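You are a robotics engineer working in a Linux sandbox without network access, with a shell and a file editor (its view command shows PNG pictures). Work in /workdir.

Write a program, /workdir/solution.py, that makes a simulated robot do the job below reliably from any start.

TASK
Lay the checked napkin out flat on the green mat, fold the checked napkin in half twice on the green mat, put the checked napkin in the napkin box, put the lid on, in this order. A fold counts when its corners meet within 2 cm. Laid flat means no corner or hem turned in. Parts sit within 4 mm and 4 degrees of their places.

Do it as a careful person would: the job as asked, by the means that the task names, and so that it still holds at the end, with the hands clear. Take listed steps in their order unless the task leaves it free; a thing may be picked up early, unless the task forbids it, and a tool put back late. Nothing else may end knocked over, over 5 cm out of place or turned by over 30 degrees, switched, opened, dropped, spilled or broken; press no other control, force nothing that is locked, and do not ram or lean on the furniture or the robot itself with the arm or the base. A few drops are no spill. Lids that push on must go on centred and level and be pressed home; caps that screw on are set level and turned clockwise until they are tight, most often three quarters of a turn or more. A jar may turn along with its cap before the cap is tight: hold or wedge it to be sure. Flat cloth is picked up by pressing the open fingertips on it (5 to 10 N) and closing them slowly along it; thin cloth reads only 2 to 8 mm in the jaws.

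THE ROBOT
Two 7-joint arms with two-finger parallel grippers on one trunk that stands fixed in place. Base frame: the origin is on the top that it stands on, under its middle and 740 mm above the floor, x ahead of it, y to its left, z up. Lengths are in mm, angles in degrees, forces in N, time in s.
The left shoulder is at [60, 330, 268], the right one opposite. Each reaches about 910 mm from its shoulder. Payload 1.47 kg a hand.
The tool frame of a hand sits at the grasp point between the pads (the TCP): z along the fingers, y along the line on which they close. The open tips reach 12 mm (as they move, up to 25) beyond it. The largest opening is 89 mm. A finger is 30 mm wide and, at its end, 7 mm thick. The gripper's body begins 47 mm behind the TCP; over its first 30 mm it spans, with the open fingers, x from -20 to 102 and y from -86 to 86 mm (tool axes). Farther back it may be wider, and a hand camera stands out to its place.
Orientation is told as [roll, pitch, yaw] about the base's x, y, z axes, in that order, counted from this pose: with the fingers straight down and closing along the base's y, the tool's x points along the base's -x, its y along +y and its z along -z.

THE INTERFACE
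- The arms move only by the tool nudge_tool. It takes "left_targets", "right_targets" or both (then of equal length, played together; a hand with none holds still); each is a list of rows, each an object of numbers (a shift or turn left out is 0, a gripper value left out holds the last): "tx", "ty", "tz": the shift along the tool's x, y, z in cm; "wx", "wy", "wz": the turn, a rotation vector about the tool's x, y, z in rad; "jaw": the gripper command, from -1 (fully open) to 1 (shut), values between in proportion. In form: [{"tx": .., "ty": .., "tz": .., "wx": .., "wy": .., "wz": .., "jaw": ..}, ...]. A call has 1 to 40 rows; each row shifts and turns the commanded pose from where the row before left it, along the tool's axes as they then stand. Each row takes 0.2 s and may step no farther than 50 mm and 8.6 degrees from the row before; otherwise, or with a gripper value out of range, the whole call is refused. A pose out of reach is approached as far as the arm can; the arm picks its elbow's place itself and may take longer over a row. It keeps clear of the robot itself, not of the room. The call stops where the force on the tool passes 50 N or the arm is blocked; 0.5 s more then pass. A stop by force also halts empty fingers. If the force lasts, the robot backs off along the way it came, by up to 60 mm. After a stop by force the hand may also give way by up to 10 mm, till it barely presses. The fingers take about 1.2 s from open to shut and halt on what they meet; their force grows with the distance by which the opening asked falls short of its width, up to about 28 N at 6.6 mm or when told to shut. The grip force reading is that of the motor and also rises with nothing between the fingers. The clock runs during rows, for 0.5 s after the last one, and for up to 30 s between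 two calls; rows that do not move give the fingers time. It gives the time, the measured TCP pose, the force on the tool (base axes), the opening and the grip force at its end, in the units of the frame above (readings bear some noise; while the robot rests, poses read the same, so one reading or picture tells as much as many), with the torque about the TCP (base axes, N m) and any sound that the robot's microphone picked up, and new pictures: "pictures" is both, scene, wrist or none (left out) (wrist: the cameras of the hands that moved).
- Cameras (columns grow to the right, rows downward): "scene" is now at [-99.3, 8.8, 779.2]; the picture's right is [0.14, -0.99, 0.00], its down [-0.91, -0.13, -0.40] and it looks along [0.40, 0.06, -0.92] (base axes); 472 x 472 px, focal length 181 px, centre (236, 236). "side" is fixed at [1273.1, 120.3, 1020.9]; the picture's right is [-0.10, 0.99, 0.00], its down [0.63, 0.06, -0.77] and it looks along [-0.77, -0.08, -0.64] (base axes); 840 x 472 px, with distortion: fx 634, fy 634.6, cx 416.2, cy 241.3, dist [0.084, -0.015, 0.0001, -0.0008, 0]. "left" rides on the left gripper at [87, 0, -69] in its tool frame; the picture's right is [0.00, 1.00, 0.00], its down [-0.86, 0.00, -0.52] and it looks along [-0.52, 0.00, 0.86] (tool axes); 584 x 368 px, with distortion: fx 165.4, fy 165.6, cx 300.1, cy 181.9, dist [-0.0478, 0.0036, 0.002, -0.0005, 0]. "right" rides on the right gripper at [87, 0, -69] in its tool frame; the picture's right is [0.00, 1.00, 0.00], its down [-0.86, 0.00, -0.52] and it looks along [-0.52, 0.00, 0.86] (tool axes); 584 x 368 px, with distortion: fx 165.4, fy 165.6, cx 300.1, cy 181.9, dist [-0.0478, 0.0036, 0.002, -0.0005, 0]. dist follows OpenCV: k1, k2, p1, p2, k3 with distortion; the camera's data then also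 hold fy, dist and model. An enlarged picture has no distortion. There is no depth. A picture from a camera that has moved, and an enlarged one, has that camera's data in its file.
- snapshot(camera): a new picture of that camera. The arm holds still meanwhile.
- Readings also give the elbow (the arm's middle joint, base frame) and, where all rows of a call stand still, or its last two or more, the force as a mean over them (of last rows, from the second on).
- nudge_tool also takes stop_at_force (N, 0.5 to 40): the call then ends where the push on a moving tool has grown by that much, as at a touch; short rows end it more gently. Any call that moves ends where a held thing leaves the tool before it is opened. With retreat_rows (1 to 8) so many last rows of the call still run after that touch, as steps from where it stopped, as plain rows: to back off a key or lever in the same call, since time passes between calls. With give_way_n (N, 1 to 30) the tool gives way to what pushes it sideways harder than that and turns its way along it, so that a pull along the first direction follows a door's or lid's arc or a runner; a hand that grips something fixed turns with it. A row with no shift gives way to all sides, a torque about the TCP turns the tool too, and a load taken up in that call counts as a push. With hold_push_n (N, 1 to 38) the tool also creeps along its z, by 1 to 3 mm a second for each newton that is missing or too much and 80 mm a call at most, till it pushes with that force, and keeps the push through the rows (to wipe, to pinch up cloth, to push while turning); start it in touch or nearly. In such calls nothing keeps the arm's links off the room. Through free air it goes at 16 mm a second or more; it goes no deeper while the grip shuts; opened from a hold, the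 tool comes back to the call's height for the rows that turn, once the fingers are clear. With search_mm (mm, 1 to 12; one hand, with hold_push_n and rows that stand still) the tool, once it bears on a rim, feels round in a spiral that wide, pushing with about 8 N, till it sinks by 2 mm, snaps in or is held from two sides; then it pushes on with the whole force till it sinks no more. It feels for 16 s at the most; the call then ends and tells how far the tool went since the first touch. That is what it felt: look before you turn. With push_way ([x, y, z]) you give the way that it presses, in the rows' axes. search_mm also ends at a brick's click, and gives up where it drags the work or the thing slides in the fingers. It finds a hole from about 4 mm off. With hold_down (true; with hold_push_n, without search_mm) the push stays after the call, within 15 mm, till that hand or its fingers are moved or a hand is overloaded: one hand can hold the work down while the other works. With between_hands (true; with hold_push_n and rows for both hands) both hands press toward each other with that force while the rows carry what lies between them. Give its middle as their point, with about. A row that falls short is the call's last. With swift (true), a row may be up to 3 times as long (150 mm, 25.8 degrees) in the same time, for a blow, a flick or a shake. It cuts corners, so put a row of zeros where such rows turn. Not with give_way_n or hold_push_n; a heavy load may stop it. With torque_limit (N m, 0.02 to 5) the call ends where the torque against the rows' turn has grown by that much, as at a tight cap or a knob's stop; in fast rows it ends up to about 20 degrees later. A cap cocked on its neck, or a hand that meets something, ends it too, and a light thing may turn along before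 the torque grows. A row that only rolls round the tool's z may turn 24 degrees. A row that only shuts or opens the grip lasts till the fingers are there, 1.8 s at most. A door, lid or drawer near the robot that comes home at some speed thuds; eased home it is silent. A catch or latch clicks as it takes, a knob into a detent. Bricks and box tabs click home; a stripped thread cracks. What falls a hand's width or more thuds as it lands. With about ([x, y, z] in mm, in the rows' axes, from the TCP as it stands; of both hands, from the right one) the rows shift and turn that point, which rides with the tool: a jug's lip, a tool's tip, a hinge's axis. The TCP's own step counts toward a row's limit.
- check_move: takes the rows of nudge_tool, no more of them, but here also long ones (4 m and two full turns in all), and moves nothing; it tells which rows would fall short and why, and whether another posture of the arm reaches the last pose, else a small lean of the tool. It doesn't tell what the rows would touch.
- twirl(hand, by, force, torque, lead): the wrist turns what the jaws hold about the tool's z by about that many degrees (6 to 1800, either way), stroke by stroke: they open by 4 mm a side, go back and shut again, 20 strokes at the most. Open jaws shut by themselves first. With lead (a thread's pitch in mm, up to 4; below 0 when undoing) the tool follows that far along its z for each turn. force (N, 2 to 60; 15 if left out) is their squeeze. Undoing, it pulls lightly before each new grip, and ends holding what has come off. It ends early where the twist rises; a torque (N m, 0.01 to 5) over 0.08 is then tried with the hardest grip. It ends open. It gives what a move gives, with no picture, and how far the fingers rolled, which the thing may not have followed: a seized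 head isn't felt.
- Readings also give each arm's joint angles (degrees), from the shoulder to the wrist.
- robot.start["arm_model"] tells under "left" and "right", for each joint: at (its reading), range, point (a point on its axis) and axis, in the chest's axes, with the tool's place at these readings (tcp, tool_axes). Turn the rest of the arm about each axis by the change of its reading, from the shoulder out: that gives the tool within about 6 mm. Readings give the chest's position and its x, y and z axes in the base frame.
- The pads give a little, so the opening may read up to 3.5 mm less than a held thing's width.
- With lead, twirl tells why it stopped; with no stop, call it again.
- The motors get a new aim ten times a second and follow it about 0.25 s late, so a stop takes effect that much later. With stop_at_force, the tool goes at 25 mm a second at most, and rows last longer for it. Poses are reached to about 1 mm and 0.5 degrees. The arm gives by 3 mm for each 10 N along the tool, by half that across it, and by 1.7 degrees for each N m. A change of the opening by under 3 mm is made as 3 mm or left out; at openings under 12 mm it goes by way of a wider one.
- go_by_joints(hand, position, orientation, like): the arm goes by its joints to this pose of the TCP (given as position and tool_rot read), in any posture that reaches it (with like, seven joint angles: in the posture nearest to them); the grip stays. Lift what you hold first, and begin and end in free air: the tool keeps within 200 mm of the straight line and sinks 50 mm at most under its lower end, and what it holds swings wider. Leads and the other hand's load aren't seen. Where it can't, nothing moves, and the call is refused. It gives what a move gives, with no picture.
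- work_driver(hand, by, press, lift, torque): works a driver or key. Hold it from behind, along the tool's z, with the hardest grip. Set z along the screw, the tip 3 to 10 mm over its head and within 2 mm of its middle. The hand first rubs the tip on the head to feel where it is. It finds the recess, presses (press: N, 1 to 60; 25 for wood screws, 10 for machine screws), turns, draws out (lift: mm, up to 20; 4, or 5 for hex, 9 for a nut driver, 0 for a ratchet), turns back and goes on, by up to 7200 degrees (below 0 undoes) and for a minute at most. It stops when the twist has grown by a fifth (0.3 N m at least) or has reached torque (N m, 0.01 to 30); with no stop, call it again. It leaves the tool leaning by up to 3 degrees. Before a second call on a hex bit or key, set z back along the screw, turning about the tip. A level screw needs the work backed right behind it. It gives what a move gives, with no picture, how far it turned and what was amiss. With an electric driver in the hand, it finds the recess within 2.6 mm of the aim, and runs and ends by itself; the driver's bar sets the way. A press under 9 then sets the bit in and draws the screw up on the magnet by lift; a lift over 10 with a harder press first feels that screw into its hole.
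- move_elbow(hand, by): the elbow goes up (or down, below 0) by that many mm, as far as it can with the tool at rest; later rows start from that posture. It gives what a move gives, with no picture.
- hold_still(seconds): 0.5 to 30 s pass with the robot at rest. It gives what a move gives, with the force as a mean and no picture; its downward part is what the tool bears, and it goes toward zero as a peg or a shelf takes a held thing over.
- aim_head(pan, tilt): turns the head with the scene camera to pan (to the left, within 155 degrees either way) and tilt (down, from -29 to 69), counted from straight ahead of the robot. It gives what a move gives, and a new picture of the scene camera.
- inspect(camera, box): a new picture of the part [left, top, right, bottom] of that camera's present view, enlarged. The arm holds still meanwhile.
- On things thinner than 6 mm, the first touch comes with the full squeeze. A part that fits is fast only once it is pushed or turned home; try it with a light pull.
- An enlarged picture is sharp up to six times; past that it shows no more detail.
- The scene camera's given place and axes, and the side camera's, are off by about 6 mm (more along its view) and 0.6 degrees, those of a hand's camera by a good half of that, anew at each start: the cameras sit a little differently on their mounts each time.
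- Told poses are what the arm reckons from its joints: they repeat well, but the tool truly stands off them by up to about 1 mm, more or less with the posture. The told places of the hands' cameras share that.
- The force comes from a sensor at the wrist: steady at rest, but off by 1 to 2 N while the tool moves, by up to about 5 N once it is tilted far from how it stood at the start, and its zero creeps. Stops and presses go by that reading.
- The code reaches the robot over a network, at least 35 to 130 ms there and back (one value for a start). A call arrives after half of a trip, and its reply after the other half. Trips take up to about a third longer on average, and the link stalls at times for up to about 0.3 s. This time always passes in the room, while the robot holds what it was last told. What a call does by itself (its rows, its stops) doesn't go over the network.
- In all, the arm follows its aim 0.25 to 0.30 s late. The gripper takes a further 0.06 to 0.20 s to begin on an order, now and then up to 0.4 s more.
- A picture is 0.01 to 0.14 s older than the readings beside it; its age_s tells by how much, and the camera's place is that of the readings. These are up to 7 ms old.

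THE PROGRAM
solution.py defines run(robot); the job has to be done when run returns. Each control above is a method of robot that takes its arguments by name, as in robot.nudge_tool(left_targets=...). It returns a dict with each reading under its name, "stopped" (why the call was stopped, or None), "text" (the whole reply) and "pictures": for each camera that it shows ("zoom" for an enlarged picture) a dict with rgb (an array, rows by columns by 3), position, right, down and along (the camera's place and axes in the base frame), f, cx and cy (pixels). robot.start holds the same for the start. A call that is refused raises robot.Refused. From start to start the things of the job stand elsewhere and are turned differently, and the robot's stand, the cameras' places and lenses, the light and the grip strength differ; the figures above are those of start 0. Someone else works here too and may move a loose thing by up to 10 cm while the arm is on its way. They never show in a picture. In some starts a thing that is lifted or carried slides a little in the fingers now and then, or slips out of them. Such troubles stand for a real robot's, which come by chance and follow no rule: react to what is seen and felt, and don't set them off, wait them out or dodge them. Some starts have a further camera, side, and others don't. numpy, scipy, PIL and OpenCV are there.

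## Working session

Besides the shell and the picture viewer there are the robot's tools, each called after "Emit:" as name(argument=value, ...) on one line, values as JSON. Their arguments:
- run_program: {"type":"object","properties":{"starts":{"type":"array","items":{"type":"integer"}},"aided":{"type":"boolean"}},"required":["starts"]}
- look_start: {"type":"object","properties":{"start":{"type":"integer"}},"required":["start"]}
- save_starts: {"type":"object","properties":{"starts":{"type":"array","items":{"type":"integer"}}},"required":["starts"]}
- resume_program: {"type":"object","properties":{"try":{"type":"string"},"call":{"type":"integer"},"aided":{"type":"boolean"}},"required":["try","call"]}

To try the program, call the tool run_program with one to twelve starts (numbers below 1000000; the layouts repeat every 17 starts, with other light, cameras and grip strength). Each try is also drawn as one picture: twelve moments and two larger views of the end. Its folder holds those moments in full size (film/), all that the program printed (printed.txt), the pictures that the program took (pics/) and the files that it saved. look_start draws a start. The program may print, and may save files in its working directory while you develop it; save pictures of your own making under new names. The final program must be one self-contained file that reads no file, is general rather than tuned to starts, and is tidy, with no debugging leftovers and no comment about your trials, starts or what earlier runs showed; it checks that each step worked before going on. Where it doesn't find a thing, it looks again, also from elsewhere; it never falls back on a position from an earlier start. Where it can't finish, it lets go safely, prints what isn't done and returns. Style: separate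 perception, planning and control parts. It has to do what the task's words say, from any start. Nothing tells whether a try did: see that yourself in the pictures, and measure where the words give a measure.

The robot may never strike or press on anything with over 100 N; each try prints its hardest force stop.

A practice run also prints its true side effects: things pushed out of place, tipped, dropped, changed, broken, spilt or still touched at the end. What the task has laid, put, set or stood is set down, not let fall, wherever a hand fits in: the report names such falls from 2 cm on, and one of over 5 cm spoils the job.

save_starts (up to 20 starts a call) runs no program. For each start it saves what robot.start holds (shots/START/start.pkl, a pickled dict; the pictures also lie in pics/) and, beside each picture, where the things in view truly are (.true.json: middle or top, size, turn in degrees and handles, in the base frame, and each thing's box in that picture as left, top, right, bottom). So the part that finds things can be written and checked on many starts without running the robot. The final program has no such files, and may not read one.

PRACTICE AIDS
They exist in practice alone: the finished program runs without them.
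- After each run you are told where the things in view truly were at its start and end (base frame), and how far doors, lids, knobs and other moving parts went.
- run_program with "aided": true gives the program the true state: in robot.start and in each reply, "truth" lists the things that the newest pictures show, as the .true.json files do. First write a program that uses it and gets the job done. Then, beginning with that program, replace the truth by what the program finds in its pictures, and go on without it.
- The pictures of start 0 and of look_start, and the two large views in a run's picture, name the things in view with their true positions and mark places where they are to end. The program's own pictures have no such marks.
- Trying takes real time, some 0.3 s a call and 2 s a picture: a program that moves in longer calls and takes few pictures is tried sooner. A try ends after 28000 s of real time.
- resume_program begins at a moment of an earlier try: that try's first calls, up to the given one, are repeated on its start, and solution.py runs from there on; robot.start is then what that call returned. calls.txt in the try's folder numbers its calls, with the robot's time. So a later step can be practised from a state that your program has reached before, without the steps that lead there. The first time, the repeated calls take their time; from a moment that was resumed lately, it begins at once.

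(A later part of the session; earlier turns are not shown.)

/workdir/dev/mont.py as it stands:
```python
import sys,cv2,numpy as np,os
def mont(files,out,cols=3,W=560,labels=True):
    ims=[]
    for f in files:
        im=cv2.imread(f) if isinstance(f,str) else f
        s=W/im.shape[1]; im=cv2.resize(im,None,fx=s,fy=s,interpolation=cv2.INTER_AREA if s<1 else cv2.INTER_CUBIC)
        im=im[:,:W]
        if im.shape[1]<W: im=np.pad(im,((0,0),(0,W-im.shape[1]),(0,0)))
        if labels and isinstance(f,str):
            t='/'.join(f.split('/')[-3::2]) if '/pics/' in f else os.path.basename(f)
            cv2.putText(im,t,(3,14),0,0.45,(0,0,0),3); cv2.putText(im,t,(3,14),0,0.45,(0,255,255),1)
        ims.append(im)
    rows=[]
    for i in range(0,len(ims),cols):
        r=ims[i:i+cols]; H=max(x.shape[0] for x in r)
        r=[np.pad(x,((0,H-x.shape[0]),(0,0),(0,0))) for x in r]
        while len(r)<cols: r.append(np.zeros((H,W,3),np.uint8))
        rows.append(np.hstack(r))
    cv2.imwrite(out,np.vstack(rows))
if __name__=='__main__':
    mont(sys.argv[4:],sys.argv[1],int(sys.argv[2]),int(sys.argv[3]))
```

View /workdir/v/m1.png

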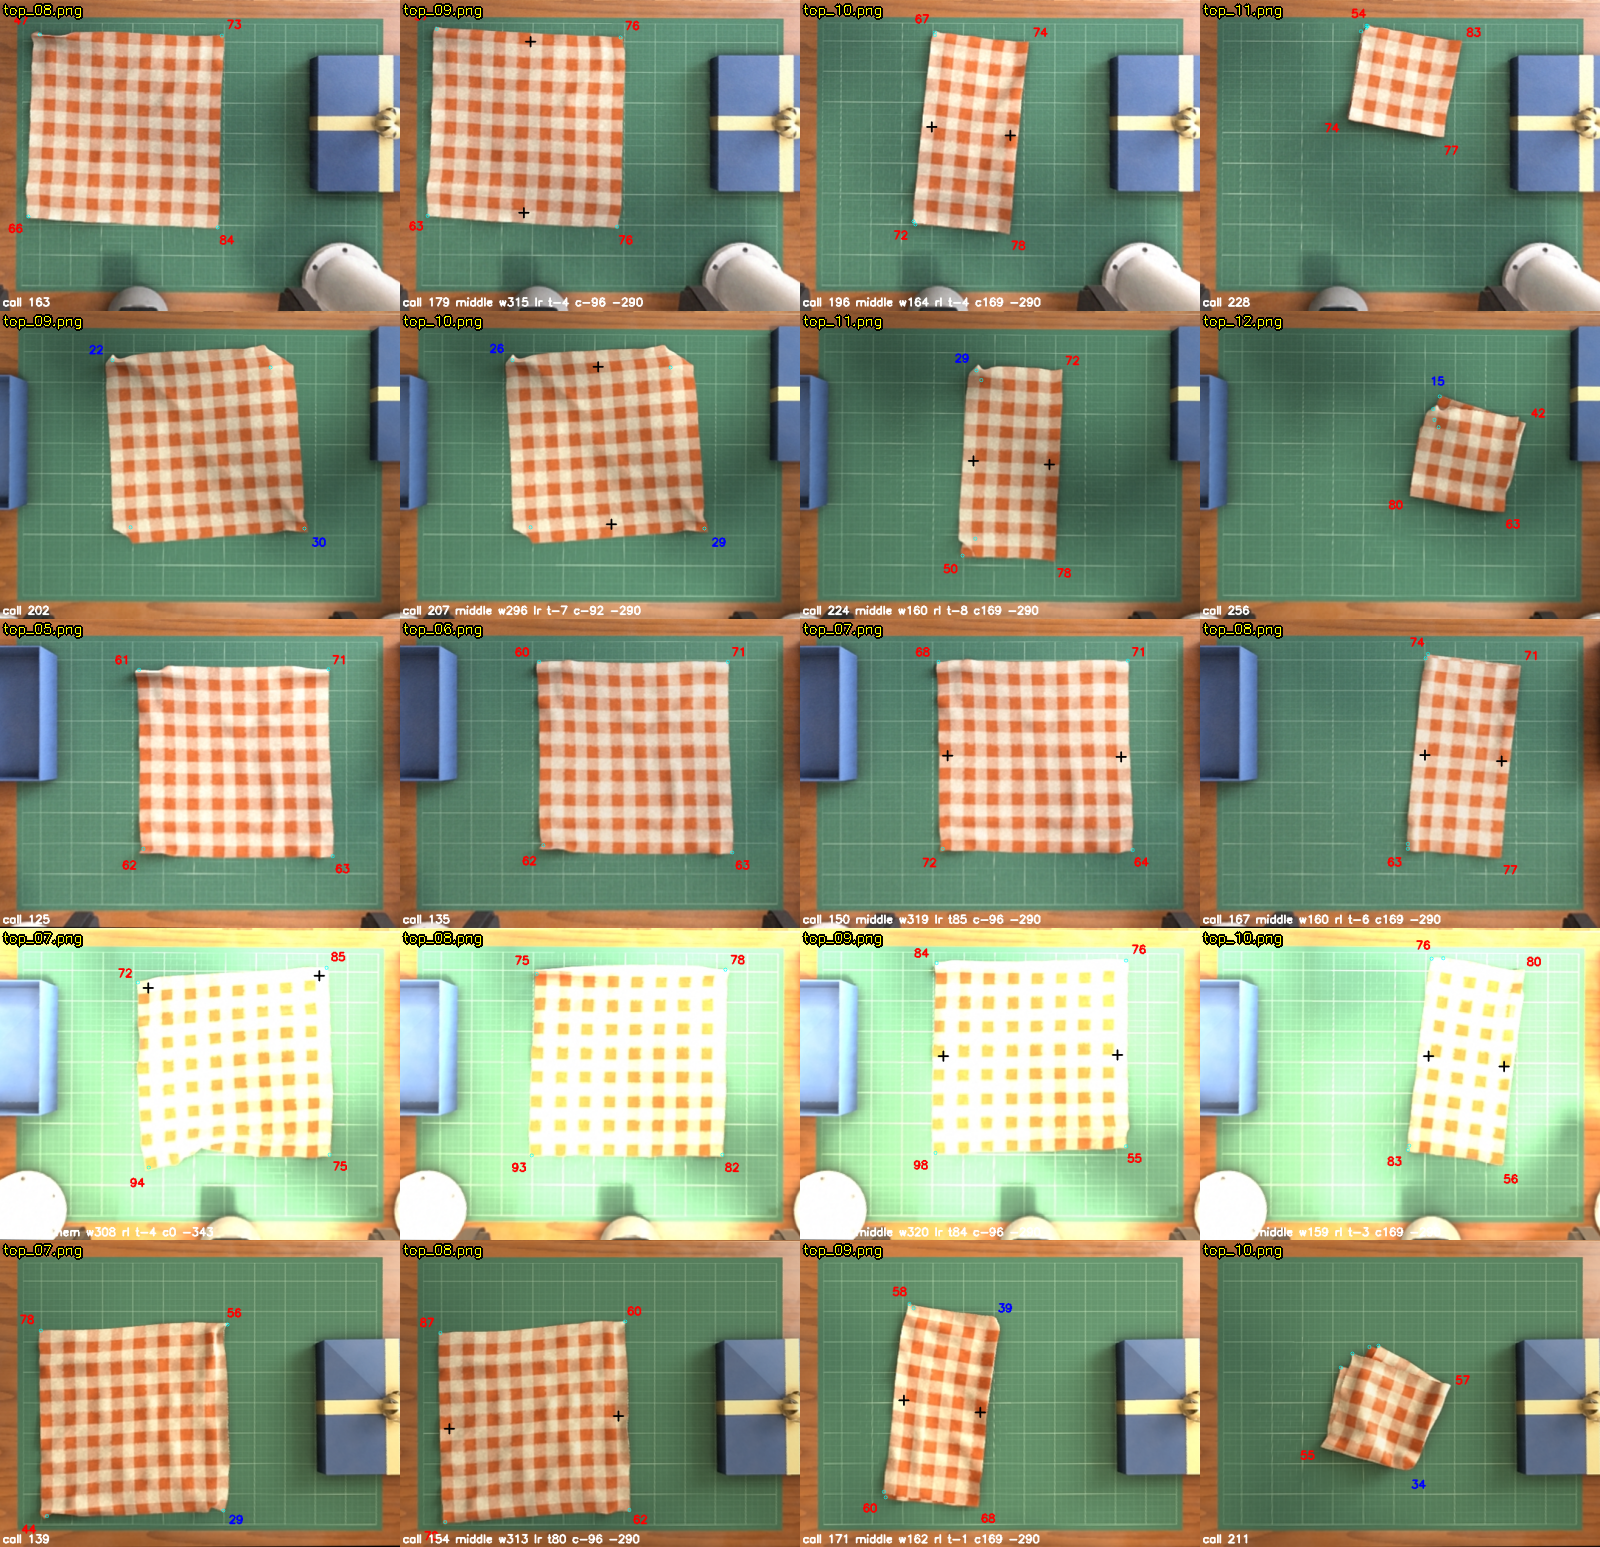

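```bash
cd /workdir && for s in 0 1 2 7 9 10 14 15; do echo "=== $s"; awk '/STAGE folded twice/{f=1} f' runs/071_start$s/log.txt | grep -E "REL |INFO scoop|plan " | cut -c1-170; done
F=""; for s in 0 10 14 15; do F="$F $(ls runs/071_start$s/peek_*pinched* | tail -2) $(ls runs/071_start$s/peek_*hang* | tail -1) $(ls runs/071_start$s/top_*.png | tail -1)"; done; python3 dev/mont.py v/m.png 4 480 $F
```

```text
=== 0
  NOTE plan hem w164 lr t25 c-165 -30
  NOTE REL before [[118, 84, 1], [129, 74, 3], [125, 76, 11], [128, 76, 1]]
  NOTE INFO scoop [('left', 9.6, 4.9), ('right', 8.9, 9.4)]
  NOTE INFO scoop [('left', 9.6, 6.1), ('right', 8.2, 6.4)]
  NOTE INFO scoop [('left', 9.6, 6.2), ('right', 8.2, 11.4)]
  NOTE INFO scoop [('left', 9.9, 4.8), ('right', 7.3, 7.3)]
  NOTE REL pinched [[131, 81, 1], [139, 71, 4], [130, 72, 12], [141, 74, 1]]
  NOTE REL hang [[16, 75, 46], [-4, -8, 10], [43, 69, 62], [-11, 4, 8]]
  NOTE REL landed [[-32, 74, 5], [-3, -28, 13], [-13, 51, 8], [-5, -7, 8]]
  NOTE REL end [[-32, 74, 5], [-3, -28, 13], [-13, 50, 8], [-5, -7, 8]]
=== 1
  NOTE plan hem w163 lr t26 c-164 -30
  NOTE REL before [[91, 52, 1], [102, 61, 16], [142, 59, 9], [119, 66, 7]]
  NOTE INFO scoop [('left', 10.1, 5.6), ('right', 9.1, 7.8)]
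  NOTE INFO scoop [('left', 10.1, 4.2), ('right', 9.1, 8.5)]
  NOTE INFO scoop [('left', 3.6, 4.3), ('right', 9.1, 8.0)]
  NOTE INFO scoop [('right', 2.9, 9.5)]
  NOTE REL pinched [[110, 46, 1], [112, 49, 11], [160, 51, 9], [131, 61, 1]]
  NOTE REL hang [[27, 51, 67], [49, 54, 86], [42, 66, 33], [41, 64, 67]]
  NOTE REL landed [[-26, 51, 5], [-42, 54, 14], [-1, 64, 26], [-19, 66, 8]]
  NOTE REL end [[-26, 51, 5], [-42, 54, 14], [-1, 64, 26], [-19, 66, 8]]
=== 2
  NOTE plan hem w161 lr t32 c-164 -30
  NOTE REL before [[127, 71, 5], [124, 86, 2], [116, 88, 2], [144, 60, 6]]
  NOTE INFO scoop [('left', 3.2, 3.9), ('right', 10.0, 3.2)]
  NOTE INFO scoop [('right', 10.0, 7.3)]
  NOTE INFO scoop [('right', 9.6, 3.0)]
  NOTE INFO scoop [('right', 9.2, 7.5)]
  NOTE REL pinched [[134, 74, 7], [124, 90, 3], [110, 93, 1], [150, 65, 6]]
  NOTE REL hang [[2, 72, 47], [42, 82, 60], [40, 85, 76], [-3, 69, 38]]
  NOTE REL landed [[-4, 75, 18], [-16, 87, 10], [-30, 89, 5], [-9, 67, 36]]
  NOTE REL end [[-4, 75, 17], [-16, 87, 10], [-30, 89, 5], [-9, 67, 35]]
=== 7
  NOTE plan hem w164 lr t27 c-165 -30
  NOTE REL before [[129, 79, 1], [111, 85, 1], [147, 62, 12], [135, 63, 8]]
  NOTE INFO scoop [('left', 2.3, 3.9), ('right', 5.9, 9.4)]
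  NOTE INFO scoop [('right', 3.6, 0.5)]
  NOTE REL pinched [[139, 83, 1], [121, 90, 1], [156, 67, 12], [139, 71, 10]]
  NOTE REL hang [[23, 39, 21], [27, 83, 53], [48, 23, 12], [46, 62, 47]]
  NOTE REL landed [[-1, 51, 34], [-11, 87, 5], [-22, 22, 42], [-2, 60, 12]]
  NOTE REL end [[-1, 51, 33], [-11, 87, 5], [-22, 22, 42], [-2, 58, 6]]
=== 9
  NOTE plan hem w155 lr t18 c-166 -30
  NOTE REL before [[112, 64, 1], [105, 68, 1], [141, 54, 2], [125, 58, 9]]
  NOTE INFO scoop [('left', 3.2, 4.4), ('right', 2.7, 8.3)]
  NOTE REL pinched [[115, 57, 1], [110, 61, 1], [143, 46, 2], [126, 52, 10]]
  NOTE REL hang [[22, 53, 66], [22, 61, 59], [46, 46, 46], [53, 49, 64]]
  NOTE REL landed [[-29, 58, 6], [-27, 65, 5], [0, 45, 20], [-12, 50, 19]]
  NOTE REL end [[-29, 55, 6], [-28, 62, 5], [0, 43, 11], [-14, 47, 18]]
=== 10
  NOTE plan hem w163 lr t33 c-165 -30
  NOTE REL before [[103, 69, 1], [130, 73, 12], [128, 77, 12], [133, 78, 5]]
  NOTE INFO scoop [('left', 9.2, 5.3), ('right', 9.6, 8.2)]
  NOTE INFO scoop [('left', 9.2, 5.7), ('right', 9.2, 7.6)]
  NOTE INFO scoop [('left', 9.2, 5.0), ('right', 9.2, 7.7)]
  NOTE INFO scoop [('left', 9.6, 4.9), ('right', 8.8, 8.2)]
  NOTE REL pinched [[108, 71, 1], [135, 74, 12], [132, 79, 13], [138, 80, 5]]
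  NOTE REL hang [[17, 62, 58], [25, -111, 1], [34, 75, 62], [-1, -119, 10]]
  NOTE REL landed [[-1, 69, 5], [36, -94, 11], [-13, 80, 8], [26, -102, 2]]
  NOTE REL end [[-1, 69, 5], [36, -95, 13], [-15, 80, 7], [24, -101, 1]]
=== 14
  NOTE plan hem w167 lr t32 c-164 -30
  NOTE REL before [[105, 58, 5], [138, 71, 1], [128, 72, 5], [126, 81, 1]]
  NOTE INFO scoop [('left', 2.4, 4.1), ('right', 9.1, 7.8)]
  NOTE INFO scoop [('right', 9.6, 8.3)]
  NOTE INFO scoop [('right', 9.1, 8.0)]
  NOTE INFO scoop [('right', 8.9, 8.4)]
  NOTE REL pinched [[118, 49, 7], [152, 62, 1], [143, 65, 5], [129, 77, 1]]
  NOTE REL hang [[0, -3, 46], [-18, 18, 21], [0, 54, 36], [39, 68, 58]]
  NOTE REL landed [[-20, -17, 20], [-11, 7, 5], [-32, 32, 16], [-10, 61, 5]]
  NOTE REL end [[-22, -17, 18], [-9, 6, 5], [-35, 31, 16], [-14, 61, 5]]
=== 15
  NOTE plan hem w162 lr t28 c-164 -30
  NOTE REL before [[130, 72, 4], [124, 76, 2], [134, 69, 1], [132, 72, 1]]
  NOTE INFO scoop [('left', 9.6, 4.0), ('right', 4.0, 3.5)]
  NOTE INFO scoop [('left', 8.8, 4.9)]
  NOTE INFO scoop [('left', 8.8, 6.0)]
  NOTE INFO scoop [('left', 8.8, 5.0)]
  NOTE REL pinched [[132, 67, 5], [128, 74, 3], [139, 67, 1], [136, 68, 2]]
  NOTE REL hang [[38, 61, 57], [33, 67, 43], [33, 65, 40], [34, 54, 42]]
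  NOTE REL landed [[-17, 73, 9], [-12, 80, 7], [-6, 76, 6], [-4, 67, 6]]
  NOTE REL end [[-17, 73, 9], [-12, 80, 7], [-6, 76, 6], [-4, 67, 6]]
```

View /workdir/v/m.png

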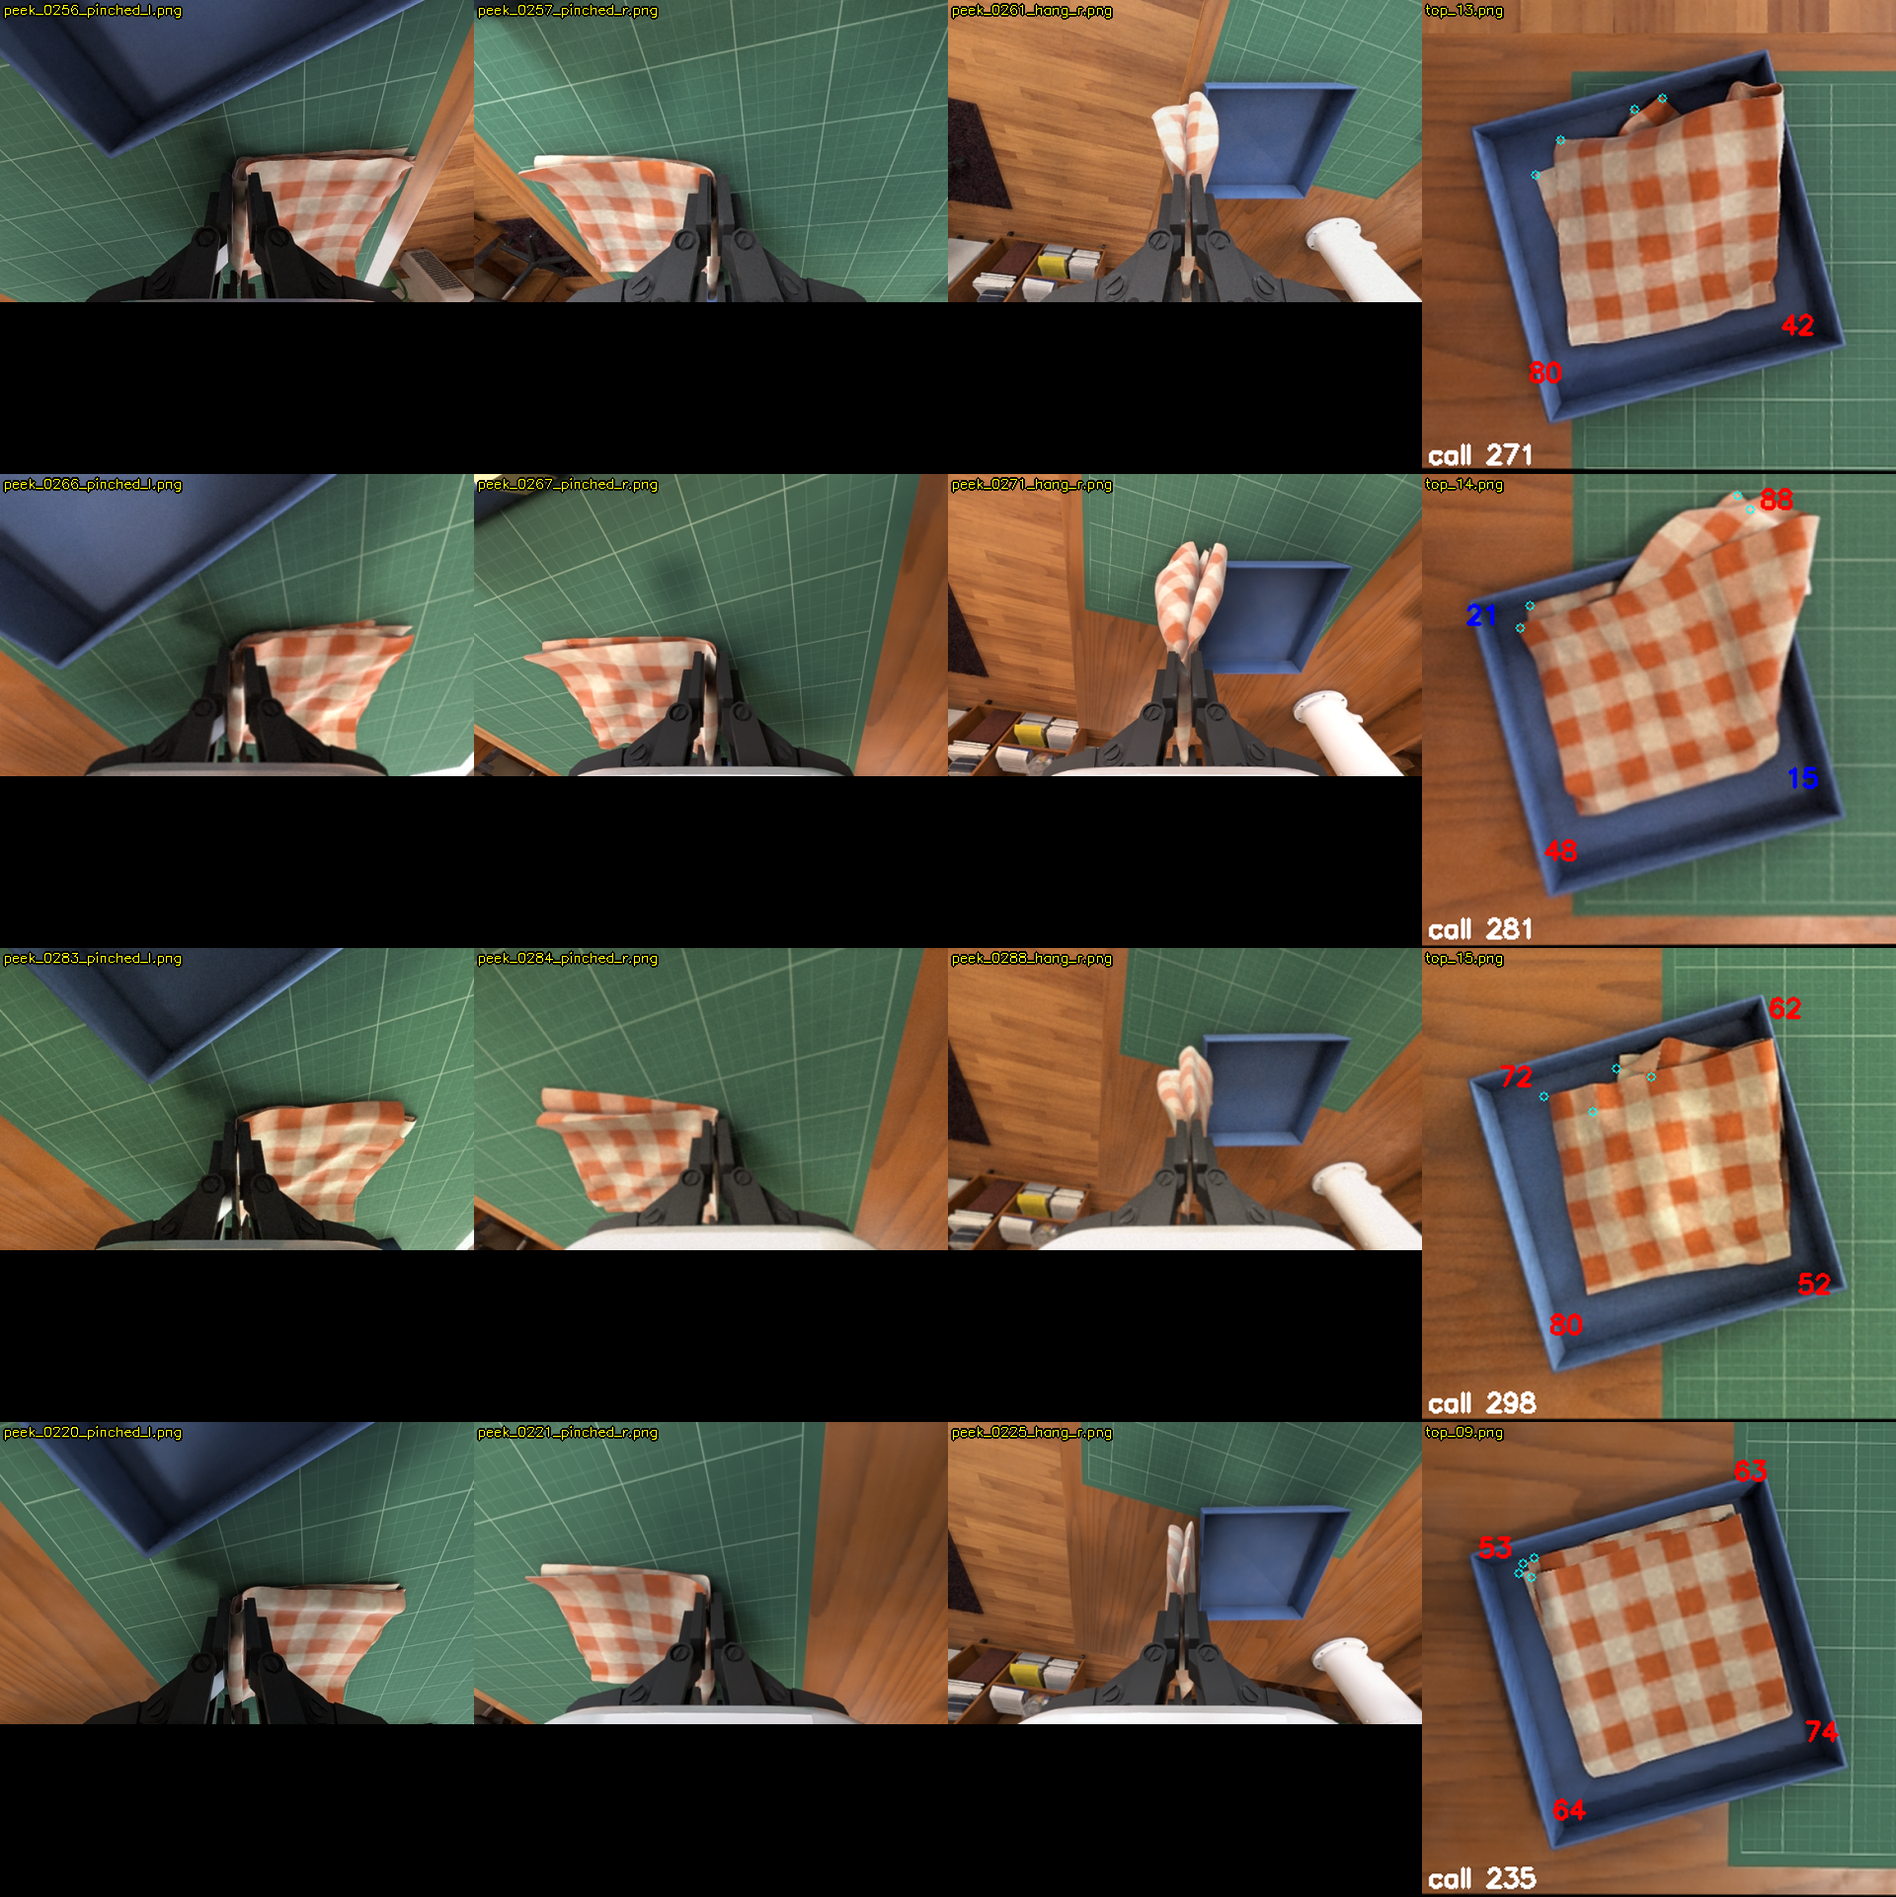

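```bash
cd /workdir && ls runs | sed 's/_start.*//' | uniq -c | awk '$1>1{printf "%s(%s) ",$2,$1}'; echo; for s in $(ls -d runs/022_start*); do echo "== $s"; grep -E "TRUE napkin|STAGE" $s/log.txt | awk '/STAGE flat/{f=1} f' | grep -B1 -E "STAGE (folded|packed)" | grep TRUE | sed 's/.*open/open/' | head -4; done; for s in $(ls -d runs/033_start*); do echo "== $s"; grep -E "TRUE napkin|STAGE" $s/log.txt | awk '/STAGE flat/{f=1} f' | grep -B1 -E "STAGE (folded|packed)" | grep TRUE | sed 's/.*open/open/' | head -4; done
```

```text
003(4) 004(8) 005(6) 020(6) 021(8) 022(8) 027(12) 028(12) 039(12) 068(12) 071(12) 
== runs/022_start0
== runs/022_start12
== runs/022_start14
== runs/022_start15
== runs/022_start3
== runs/022_start4
== runs/022_start7
== runs/022_start9
== runs/033_start2
```

```bash
cd /workdir && F=""; for s in 0 2 4 6 9 10; do F="$F $(ls runs/071_start$s/peek_*ridge*) $(ls runs/071_start$s/peek_*pinched* | sed -n 3,4p) $(ls runs/071_start$s/peek_*hang* | sed -n 2p)"; done; python3 dev/mont.py v/m.png 4 450 $F
```

```text
(no output)
```

View /workdir/v/m.png

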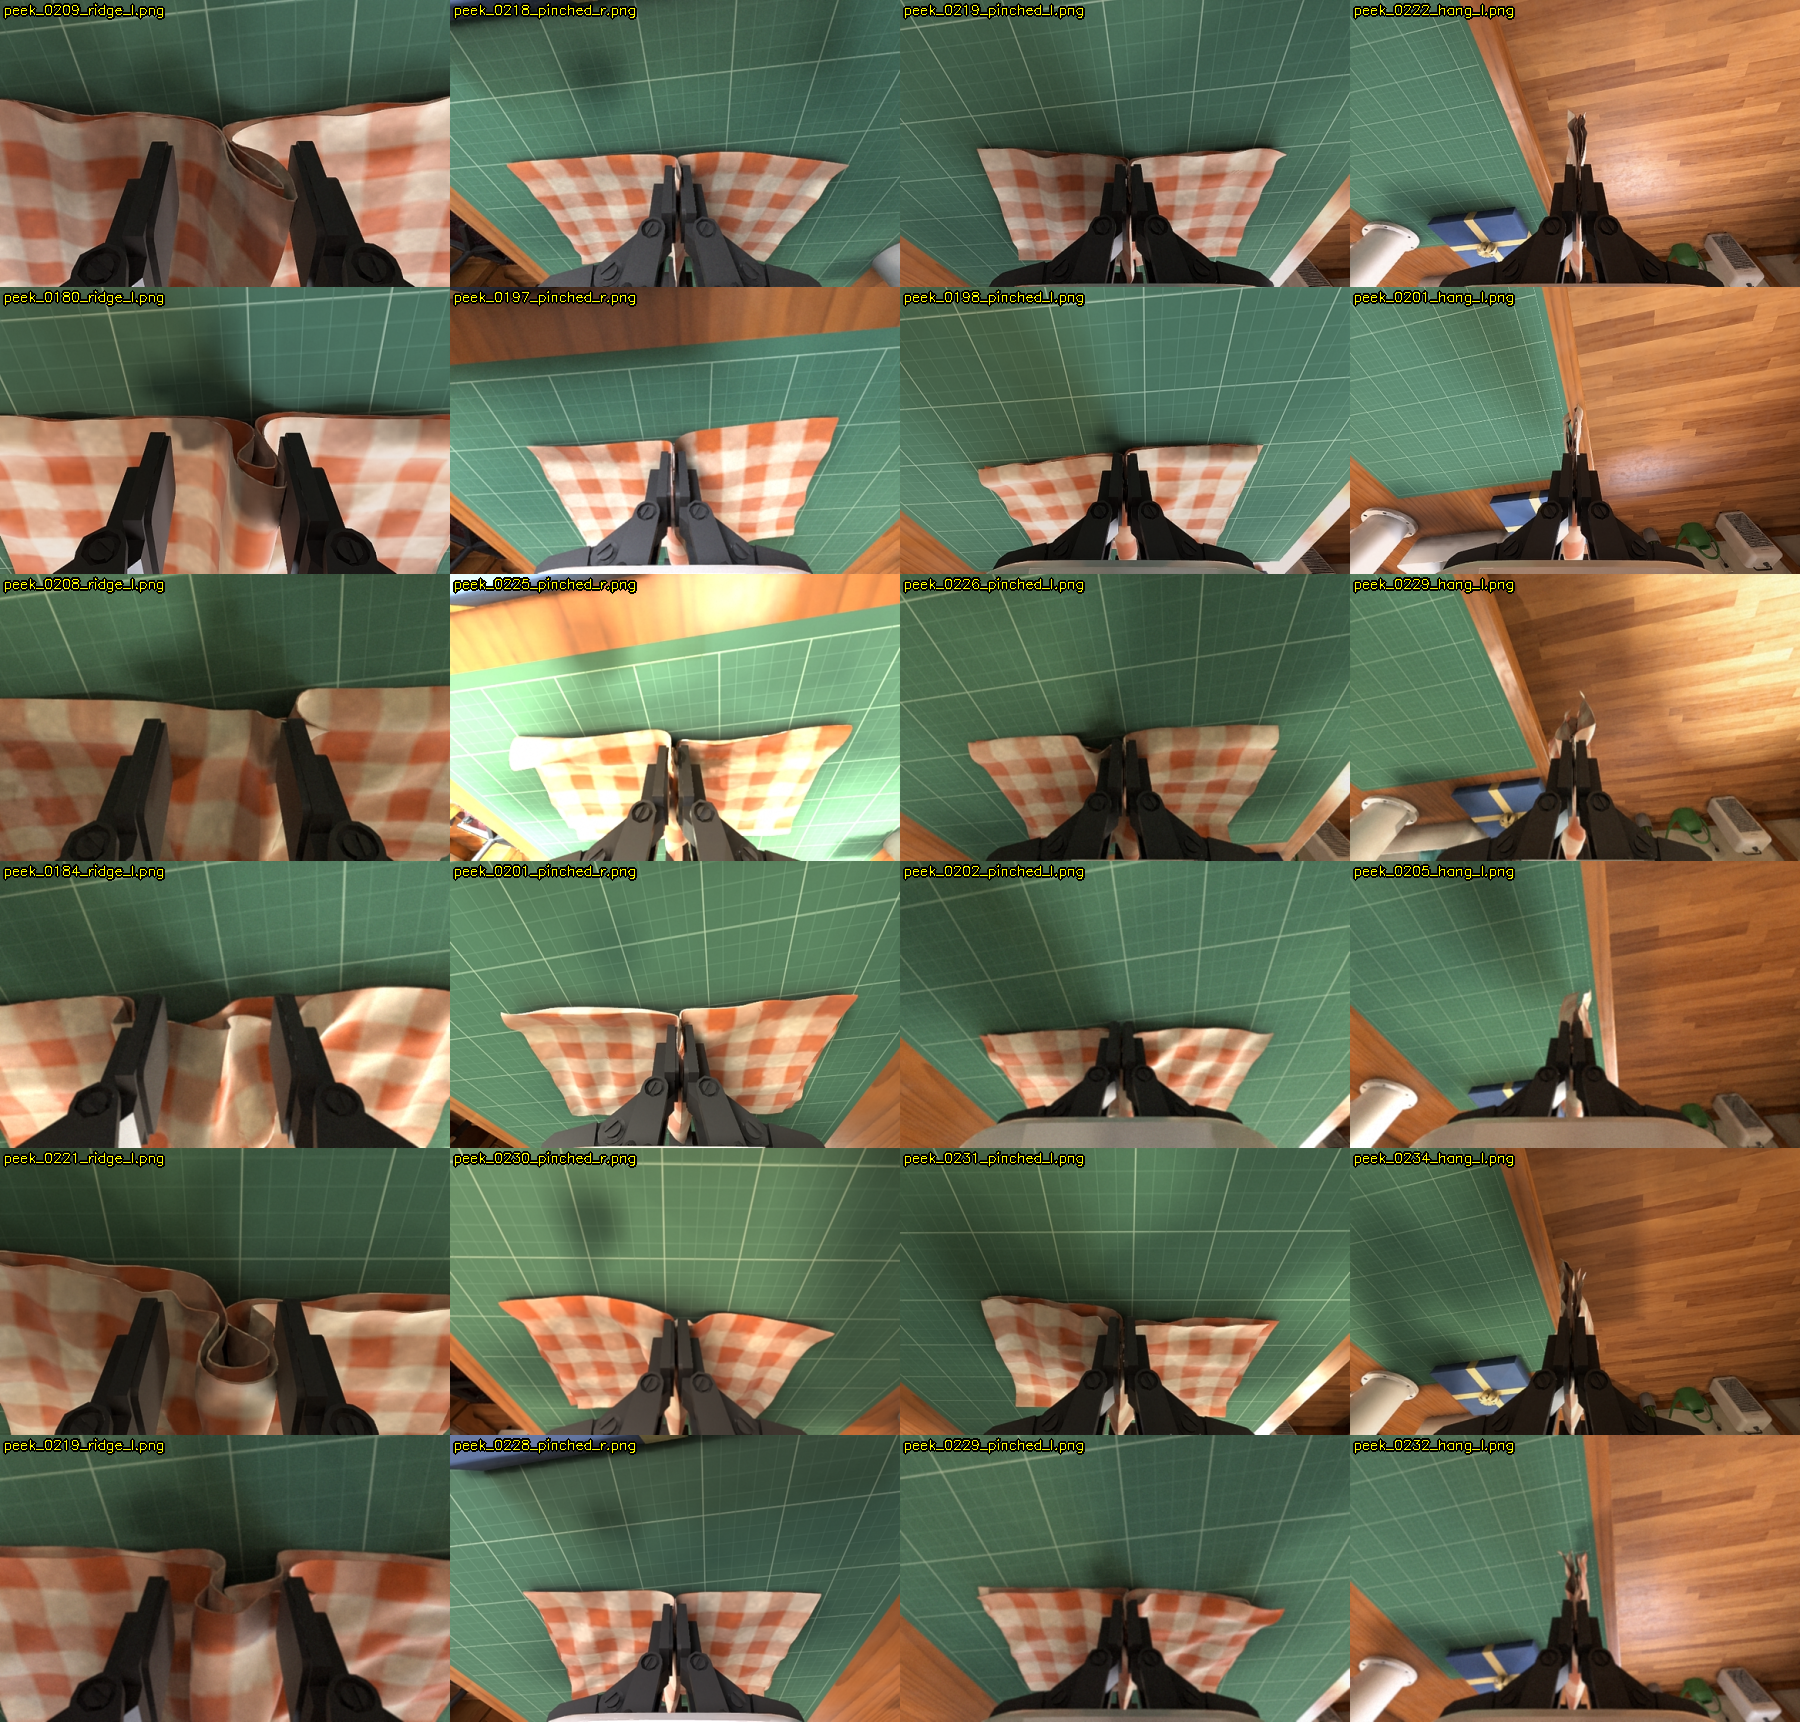

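```bash
cd /workdir && grep -E "TRUE napkin|NOTE" runs/022_start14/log.txt | cut -c1-190 | tail -22; ls runs/022_start14; for s in 0 12 15 3 4 7 9; do echo "== $s"; grep -E "TRUE napkin|NOTE (plan|STAGE)" runs/022_start$s/log.txt | cut -c1-170 | tail -9; done
```

```text
  NOTE STAGE folded twice call 165
  NOTE locate box True Block(centre=array([446.8, 314.5]), yaw=np.float64(90.28171132042144), side=np.float64(200.42830238454627), top=40.0, foot=0.0)
  NOTE pack -4.5 [-1. -0.] [544.8 315. ] Grasp(places={'left': array([377.1, -56.9])}, yaws={'left': -265.22318669522053}, inward=array([1. , 0.1]))
  TRUE napkin [[581, 393, 56], [558, 377, 48], [561, 369, 45], [572, 389, 59]] open 0.07 top 208.0 d [29, 9, 27, 10, 33, 21]
  TRUE napkin [[569, 390, 56], [550, 374, 49], [553, 366, 45], [561, 385, 58]] open 0.06 top 208.0 d [26, 9, 24, 10, 31, 18]
  TRUE napkin [[537, 393, 16], [541, 382, 5], [541, 385, 5], [534, 394, 5]] open 0.26 top 20.0 d [16, 3, 11, 11, 14, 14]
  NOTE locate box True Block(centre=array([446.5, 314.7]), yaw=np.float64(90.27131349175924), side=np.float64(200.31659002759415), top=40.0, foot=0.0)
  NOTE STAGE packed call 187
  NOTE locate box True Block(centre=array([446.9, 314.5]), yaw=np.float64(90.27881104205792), side=np.float64(200.33834201276477), top=40.0, foot=0.0)
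  TRUE napkin [[549, 83, 15], [547, 72, 5], [549, 74, 5], [547, 85, 5]] open 0.26 top 20.0 d [15, 3, 11, 10, 13, 13]
  TRUE napkin box [431.0, 61.0, 20.0] -30.0 tilt 0 [0.0, 40.0]
  NOTE locate box True Block(centre=array([431. ,  58.9]), yaw=np.float64(60.65664759558713), side=np.float64(201.66942084346948), top=40.0, foot=0.0)
  NOTE STAGE box home call 201
  NOTE locate box True Block(centre=array([431.1,  60.3]), yaw=np.float64(61.167840814020686), side=np.float64(203.7158177835213), top=40.0, foot=0.0)
  NOTE locate lid True Block(centre=array([ 417. , -454.9]), yaw=np.float64(0.018300052876387696), side=np.float64(212.03239331595773), top=24.0, foot=0.0)
  NOTE in hand Block(centre=array([ 417.3, -454.6]), yaw=np.float64(-2.4868995751603507e-14), side=np.float64(212.03239331595773), top=np.float64(23.6), foot=np.float64(-0.3999999999999986))
  NOTE in hand Block(centre=array([431.9,  59.3]), yaw=np.float64(-28.599999999999962), side=np.float64(212.03239331595773), top=np.float64(71.1), foot=np.float64(47.099999999999994)) Block(
  NOTE skirt 22.1
  NOTE skirt 21.9
  NOTE skirt 21.8
  TRUE napkin [[549, 83, 15], [548, 72, 5], [550, 74, 5], [548, 86, 5]] open 0.26 top 20.0 d [15, 3, 12, 10, 13, 14]
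  TRUE napkin box [432.0, 62.0, 20.0] -30.0 tilt 0 [0.0, 40.0]
calls.txt
film
film.png
log.txt
peek_0114_laid_l.png
peek_0115_laid_r.png
peek_0134_landed_l.png
peek_0135_landed_r.png
peek_0137_open_l.png
peek_0138_open_r.png
peek_0157_landed_l.png
peek_0158_landed_r.png
peek_0160_open_l.png
peek_0161_open_r.png
peek_0178_hanging_l.png
peek_0179_hanging_r.png
peek_0182_open_l.png
peek_0183_open_r.png
pics
printed.txt
solution.py
state_0073.pkl
state_0088.pkl
state_0101.pkl
state_0120.pkl
state_0142.pkl
state_0165.pkl
state_0187.pkl
state_0201.pkl
top_01.png
top_02.png
top_03.png
top_04.png
top_05.png
top_06.png
top_07.png
top_08.png
top_09.png
top_10.png
top_11.png
== 0
  TRUE napkin [[144, -172, 14], [434, -158, 0], [407, 132, 2], [192, 125, 1]] open 0.88 top 18.0 d [291, 291, 215, 301, 402, 372]
  TRUE napkin [[159, -177, 14], [463, -165, 1], [434, 132, 7], [199, 120, 1]] open 0.89 top 18.0 d [305, 298, 235, 300, 414, 388]
  NOTE STAGE unfold call 189
  NOTE plan spread 39.0 274 turn -92 180 -360
  TRUE napkin [[167, 133, 9], [173, -141, 1], [467, -173, 11], [477, 135, 1]] open 0.91 top 21.0 d [274, 296, 308, 310, 429, 411]
  TRUE napkin [[166, 133, 8], [173, -142, 1], [465, -163, 17], [474, 133, 1]] open 0.91 top 20.0 d [275, 293, 297, 308, 421, 408]
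  NOTE STAGE box home call 230
  TRUE napkin [[166, 133, 8], [173, -142, 1], [465, -163, 16], [474, 133, 1]] open 0.91 top 20.0 d [275, 293, 297, 308, 421, 408]
  TRUE napkin [[166, 133, 8], [173, -142, 1], [467, -164, 14], [474, 133, 1]] open 0.91 top 20.0 d [275, 295, 297, 308, 423, 408]
== 12
  NOTE STAGE unfold call 169
  NOTE plan spread 39.0 274 turn 50 90 -320
  TRUE napkin [[458, -81, 1], [398, 185, 1], [164, 150, 1], [437, 184, 2]] open 0.45 top 25.0 d [273, 237, 275, 266, 374, 39]
  NOTE STAGE unfold call 182
  NOTE plan hang
  TRUE napkin [[170, -131, 1], [396, 17, 7], [277, 212, 1], [390, -33, 3]] open 0.43 top 23.0 d [270, 229, 270, 241, 359, 51]
  TRUE napkin [[173, -62, 1], [374, 66, 5], [294, 275, 2], [355, 44, 29]] open 0.37 top 35.0 d [238, 224, 240, 212, 358, 38]
  NOTE STAGE box home call 211
  TRUE napkin [[173, -62, 1], [375, 66, 5], [294, 275, 2], [356, 43, 28]] open 0.37 top 35.0 d [239, 224, 242, 213, 358, 38]
== 15
  NOTE plan hang
  TRUE napkin [[440, 81, 3], [381, -107, 8], [514, -196, 1], [437, -20, 1]] open 0.4 top 31.0 d [197, 160, 192, 101, 287, 104]
  NOTE STAGE unfold call 207
  NOTE plan spread 39.0 349 turn -17 0 -360
  TRUE napkin [[563, 72, 2], [411, -104, 1], [528, -248, 17], [418, -16, 15]] open 0.44 top 29.0 d [233, 186, 257, 170, 322, 89]
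  TRUE napkin [[610, 127, 2], [383, 109, 1], [419, 21, 9], [442, 157, 13]] open 0.31 top 55.0 d [228, 95, 138, 171, 219, 77]
  NOTE STAGE box home call 236
  TRUE napkin [[610, 127, 2], [382, 108, 1], [411, 9, 14], [442, 157, 13]] open 0.33 top 53.0 d [229, 104, 151, 171, 232, 78]
  TRUE napkin box [447.0, 266.0, 20.0] -180.0 tilt 0 [0.0, 40.0]
== 3
  TRUE napkin [[491, 69, 4], [509, 64, 9], [572, -5, 6], [470, -142, 1]] open 0.27 top 40.0 d [19, 93, 171, 212, 110, 210]
  NOTE STAGE folded twice call 158
  TRUE napkin [[464, 423, 66], [458, 425, 32], [465, 293, 1], [539, 348, 1]] open 0.15 top 210.0 d [35, 136, 92, 124, 145, 116]
  TRUE napkin [[463, 423, 66], [458, 424, 32], [465, 293, 1], [539, 348, 1]] open 0.15 top 209.0 d [34, 135, 92, 125, 145, 115]
  TRUE napkin [[405, 459, 15], [434, 432, 5], [475, 281, 33], [468, 350, 1]] open 0.29 top 57.0 d [41, 159, 76, 127, 192, 89]
  TRUE napkin [[406, 458, 15], [434, 432, 5], [475, 281, 33], [468, 350, 1]] open 0.29 top 57.0 d [39, 159, 76, 125, 191, 89]
  NOTE STAGE packed call 180
  TRUE napkin [[380, 340, 14], [417, 326, 5], [509, 204, 32], [474, 265, 1]] open 0.29 top 57.0 d [41, 155, 77, 121, 188, 84]
  TRUE napkin box [345.0, 249.0, 20.0] -158.0 tilt 0 [0.0, 40.0]
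== 4
  NOTE plan hang
  TRUE napkin [[299, 25, 1], [368, -153, 3], [397, 61, 1], [285, 244, 1]] open 0.5 top 36.0 d [191, 216, 215, 219, 104, 406]
  NOTE STAGE unfold call 87
  NOTE plan spread 39.0 380 turn 80 90 -320
  TRUE napkin [[318, -74, 13], [540, 146, -6], [316, -4, 1], [102, 135, 1]] open 0.58 top 19.0 d [313, 270, 255, 301, 71, 438]
  TRUE napkin [[287, 3, 5], [537, 142, -5], [319, -1, 1], [102, 131, 1]] open 0.48 top 21.0 d [286, 261, 254, 225, 32, 435]
  NOTE STAGE box home call 151
  TRUE napkin [[287, 3, 5], [537, 142, -5], [320, 0, 1], [102, 131, 1]] open 0.48 top 21.0 d [286, 259, 254, 225, 33, 435]
  TRUE napkin [[288, 3, 4], [537, 144, -5], [319, -1, 1], [102, 131, 1]] open 0.5 top 24.0 d [286, 262, 254, 226, 31, 435]
== 7
  TRUE napkin [[250, -67, 1], [249, -55, 6], [550, -43, 3], [552, -60, 1]] open 0.48 top 17.0 d [13, 301, 17, 302, 301, 303]
  NOTE STAGE folded once call 206
  TRUE napkin [[456, -32, 45], [484, -77, 143], [279, -24, 12], [250, 123, 2]] open 0.37 top 143.0 d [111, 249, 150, 261, 180, 339]
  TRUE napkin [[456, -32, 46], [484, -77, 143], [279, -24, 12], [250, 123, 2]] open 0.37 top 143.0 d [111, 249, 150, 262, 180, 339]
  TRUE napkin [[460, -36, 5], [455, -73, 1], [280, -21, 13], [251, 124, 7]] open 0.41 top 32.0 d [38, 183, 148, 263, 181, 284]
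  TRUE napkin [[441, -11, 6], [435, -50, 1], [277, 39, 13], [255, 150, 9]] open 0.38 top 32.0 d [40, 182, 113, 246, 172, 269]
  NOTE STAGE box home call 236
  TRUE napkin [[441, -11, 5], [435, -50, 1], [276, 37, 13], [255, 150, 9]] open 0.38 top 32.0 d [40, 182, 115, 246, 172, 269]
  TRUE napkin box [513.0, 386.0, 20.0] 0.0 tilt 0 [0.0, 40.0]
== 9
  TRUE napkin [[484, 311, 57], [418, 361, 28], [408, 334, 5], [434, 334, 49]] open 0.11 top 208.0 d [88, 37, 51, 56, 95, 38]
  TRUE napkin [[488, 312, 57], [418, 361, 28], [408, 333, 5], [434, 334, 49]] open 0.11 top 208.0 d [90, 38, 51, 59, 98, 38]
  TRUE napkin [[427, 317, 25], [418, 362, 10], [415, 326, 9], [401, 346, 5]] open 0.21 top 75.0 d [48, 36, 25, 44, 22, 24]
  NOTE STAGE packed call 195
  TRUE napkin [[408, 37, 25], [409, 82, 10], [398, 47, 9], [388, 71, 5]] open 0.21 top 75.0 d [47, 37, 26, 44, 21, 24]
  TRUE napkin box [336.0, 122.0, 20.0] 168.0 tilt 0 [0.0, 40.0]
  NOTE STAGE box home call 209
  TRUE napkin [[416, 56, 22], [417, 90, 8], [417, 53, 13], [390, 73, 6]] open 0.22 top 54.0 d [37, 37, 34, 35, 10, 32]
  TRUE napkin [[417, 57, 21], [417, 91, 8], [417, 53, 13], [390, 73, 6]] open 0.22 top 40.0 d [36, 38, 34, 35, 9, 33]
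```

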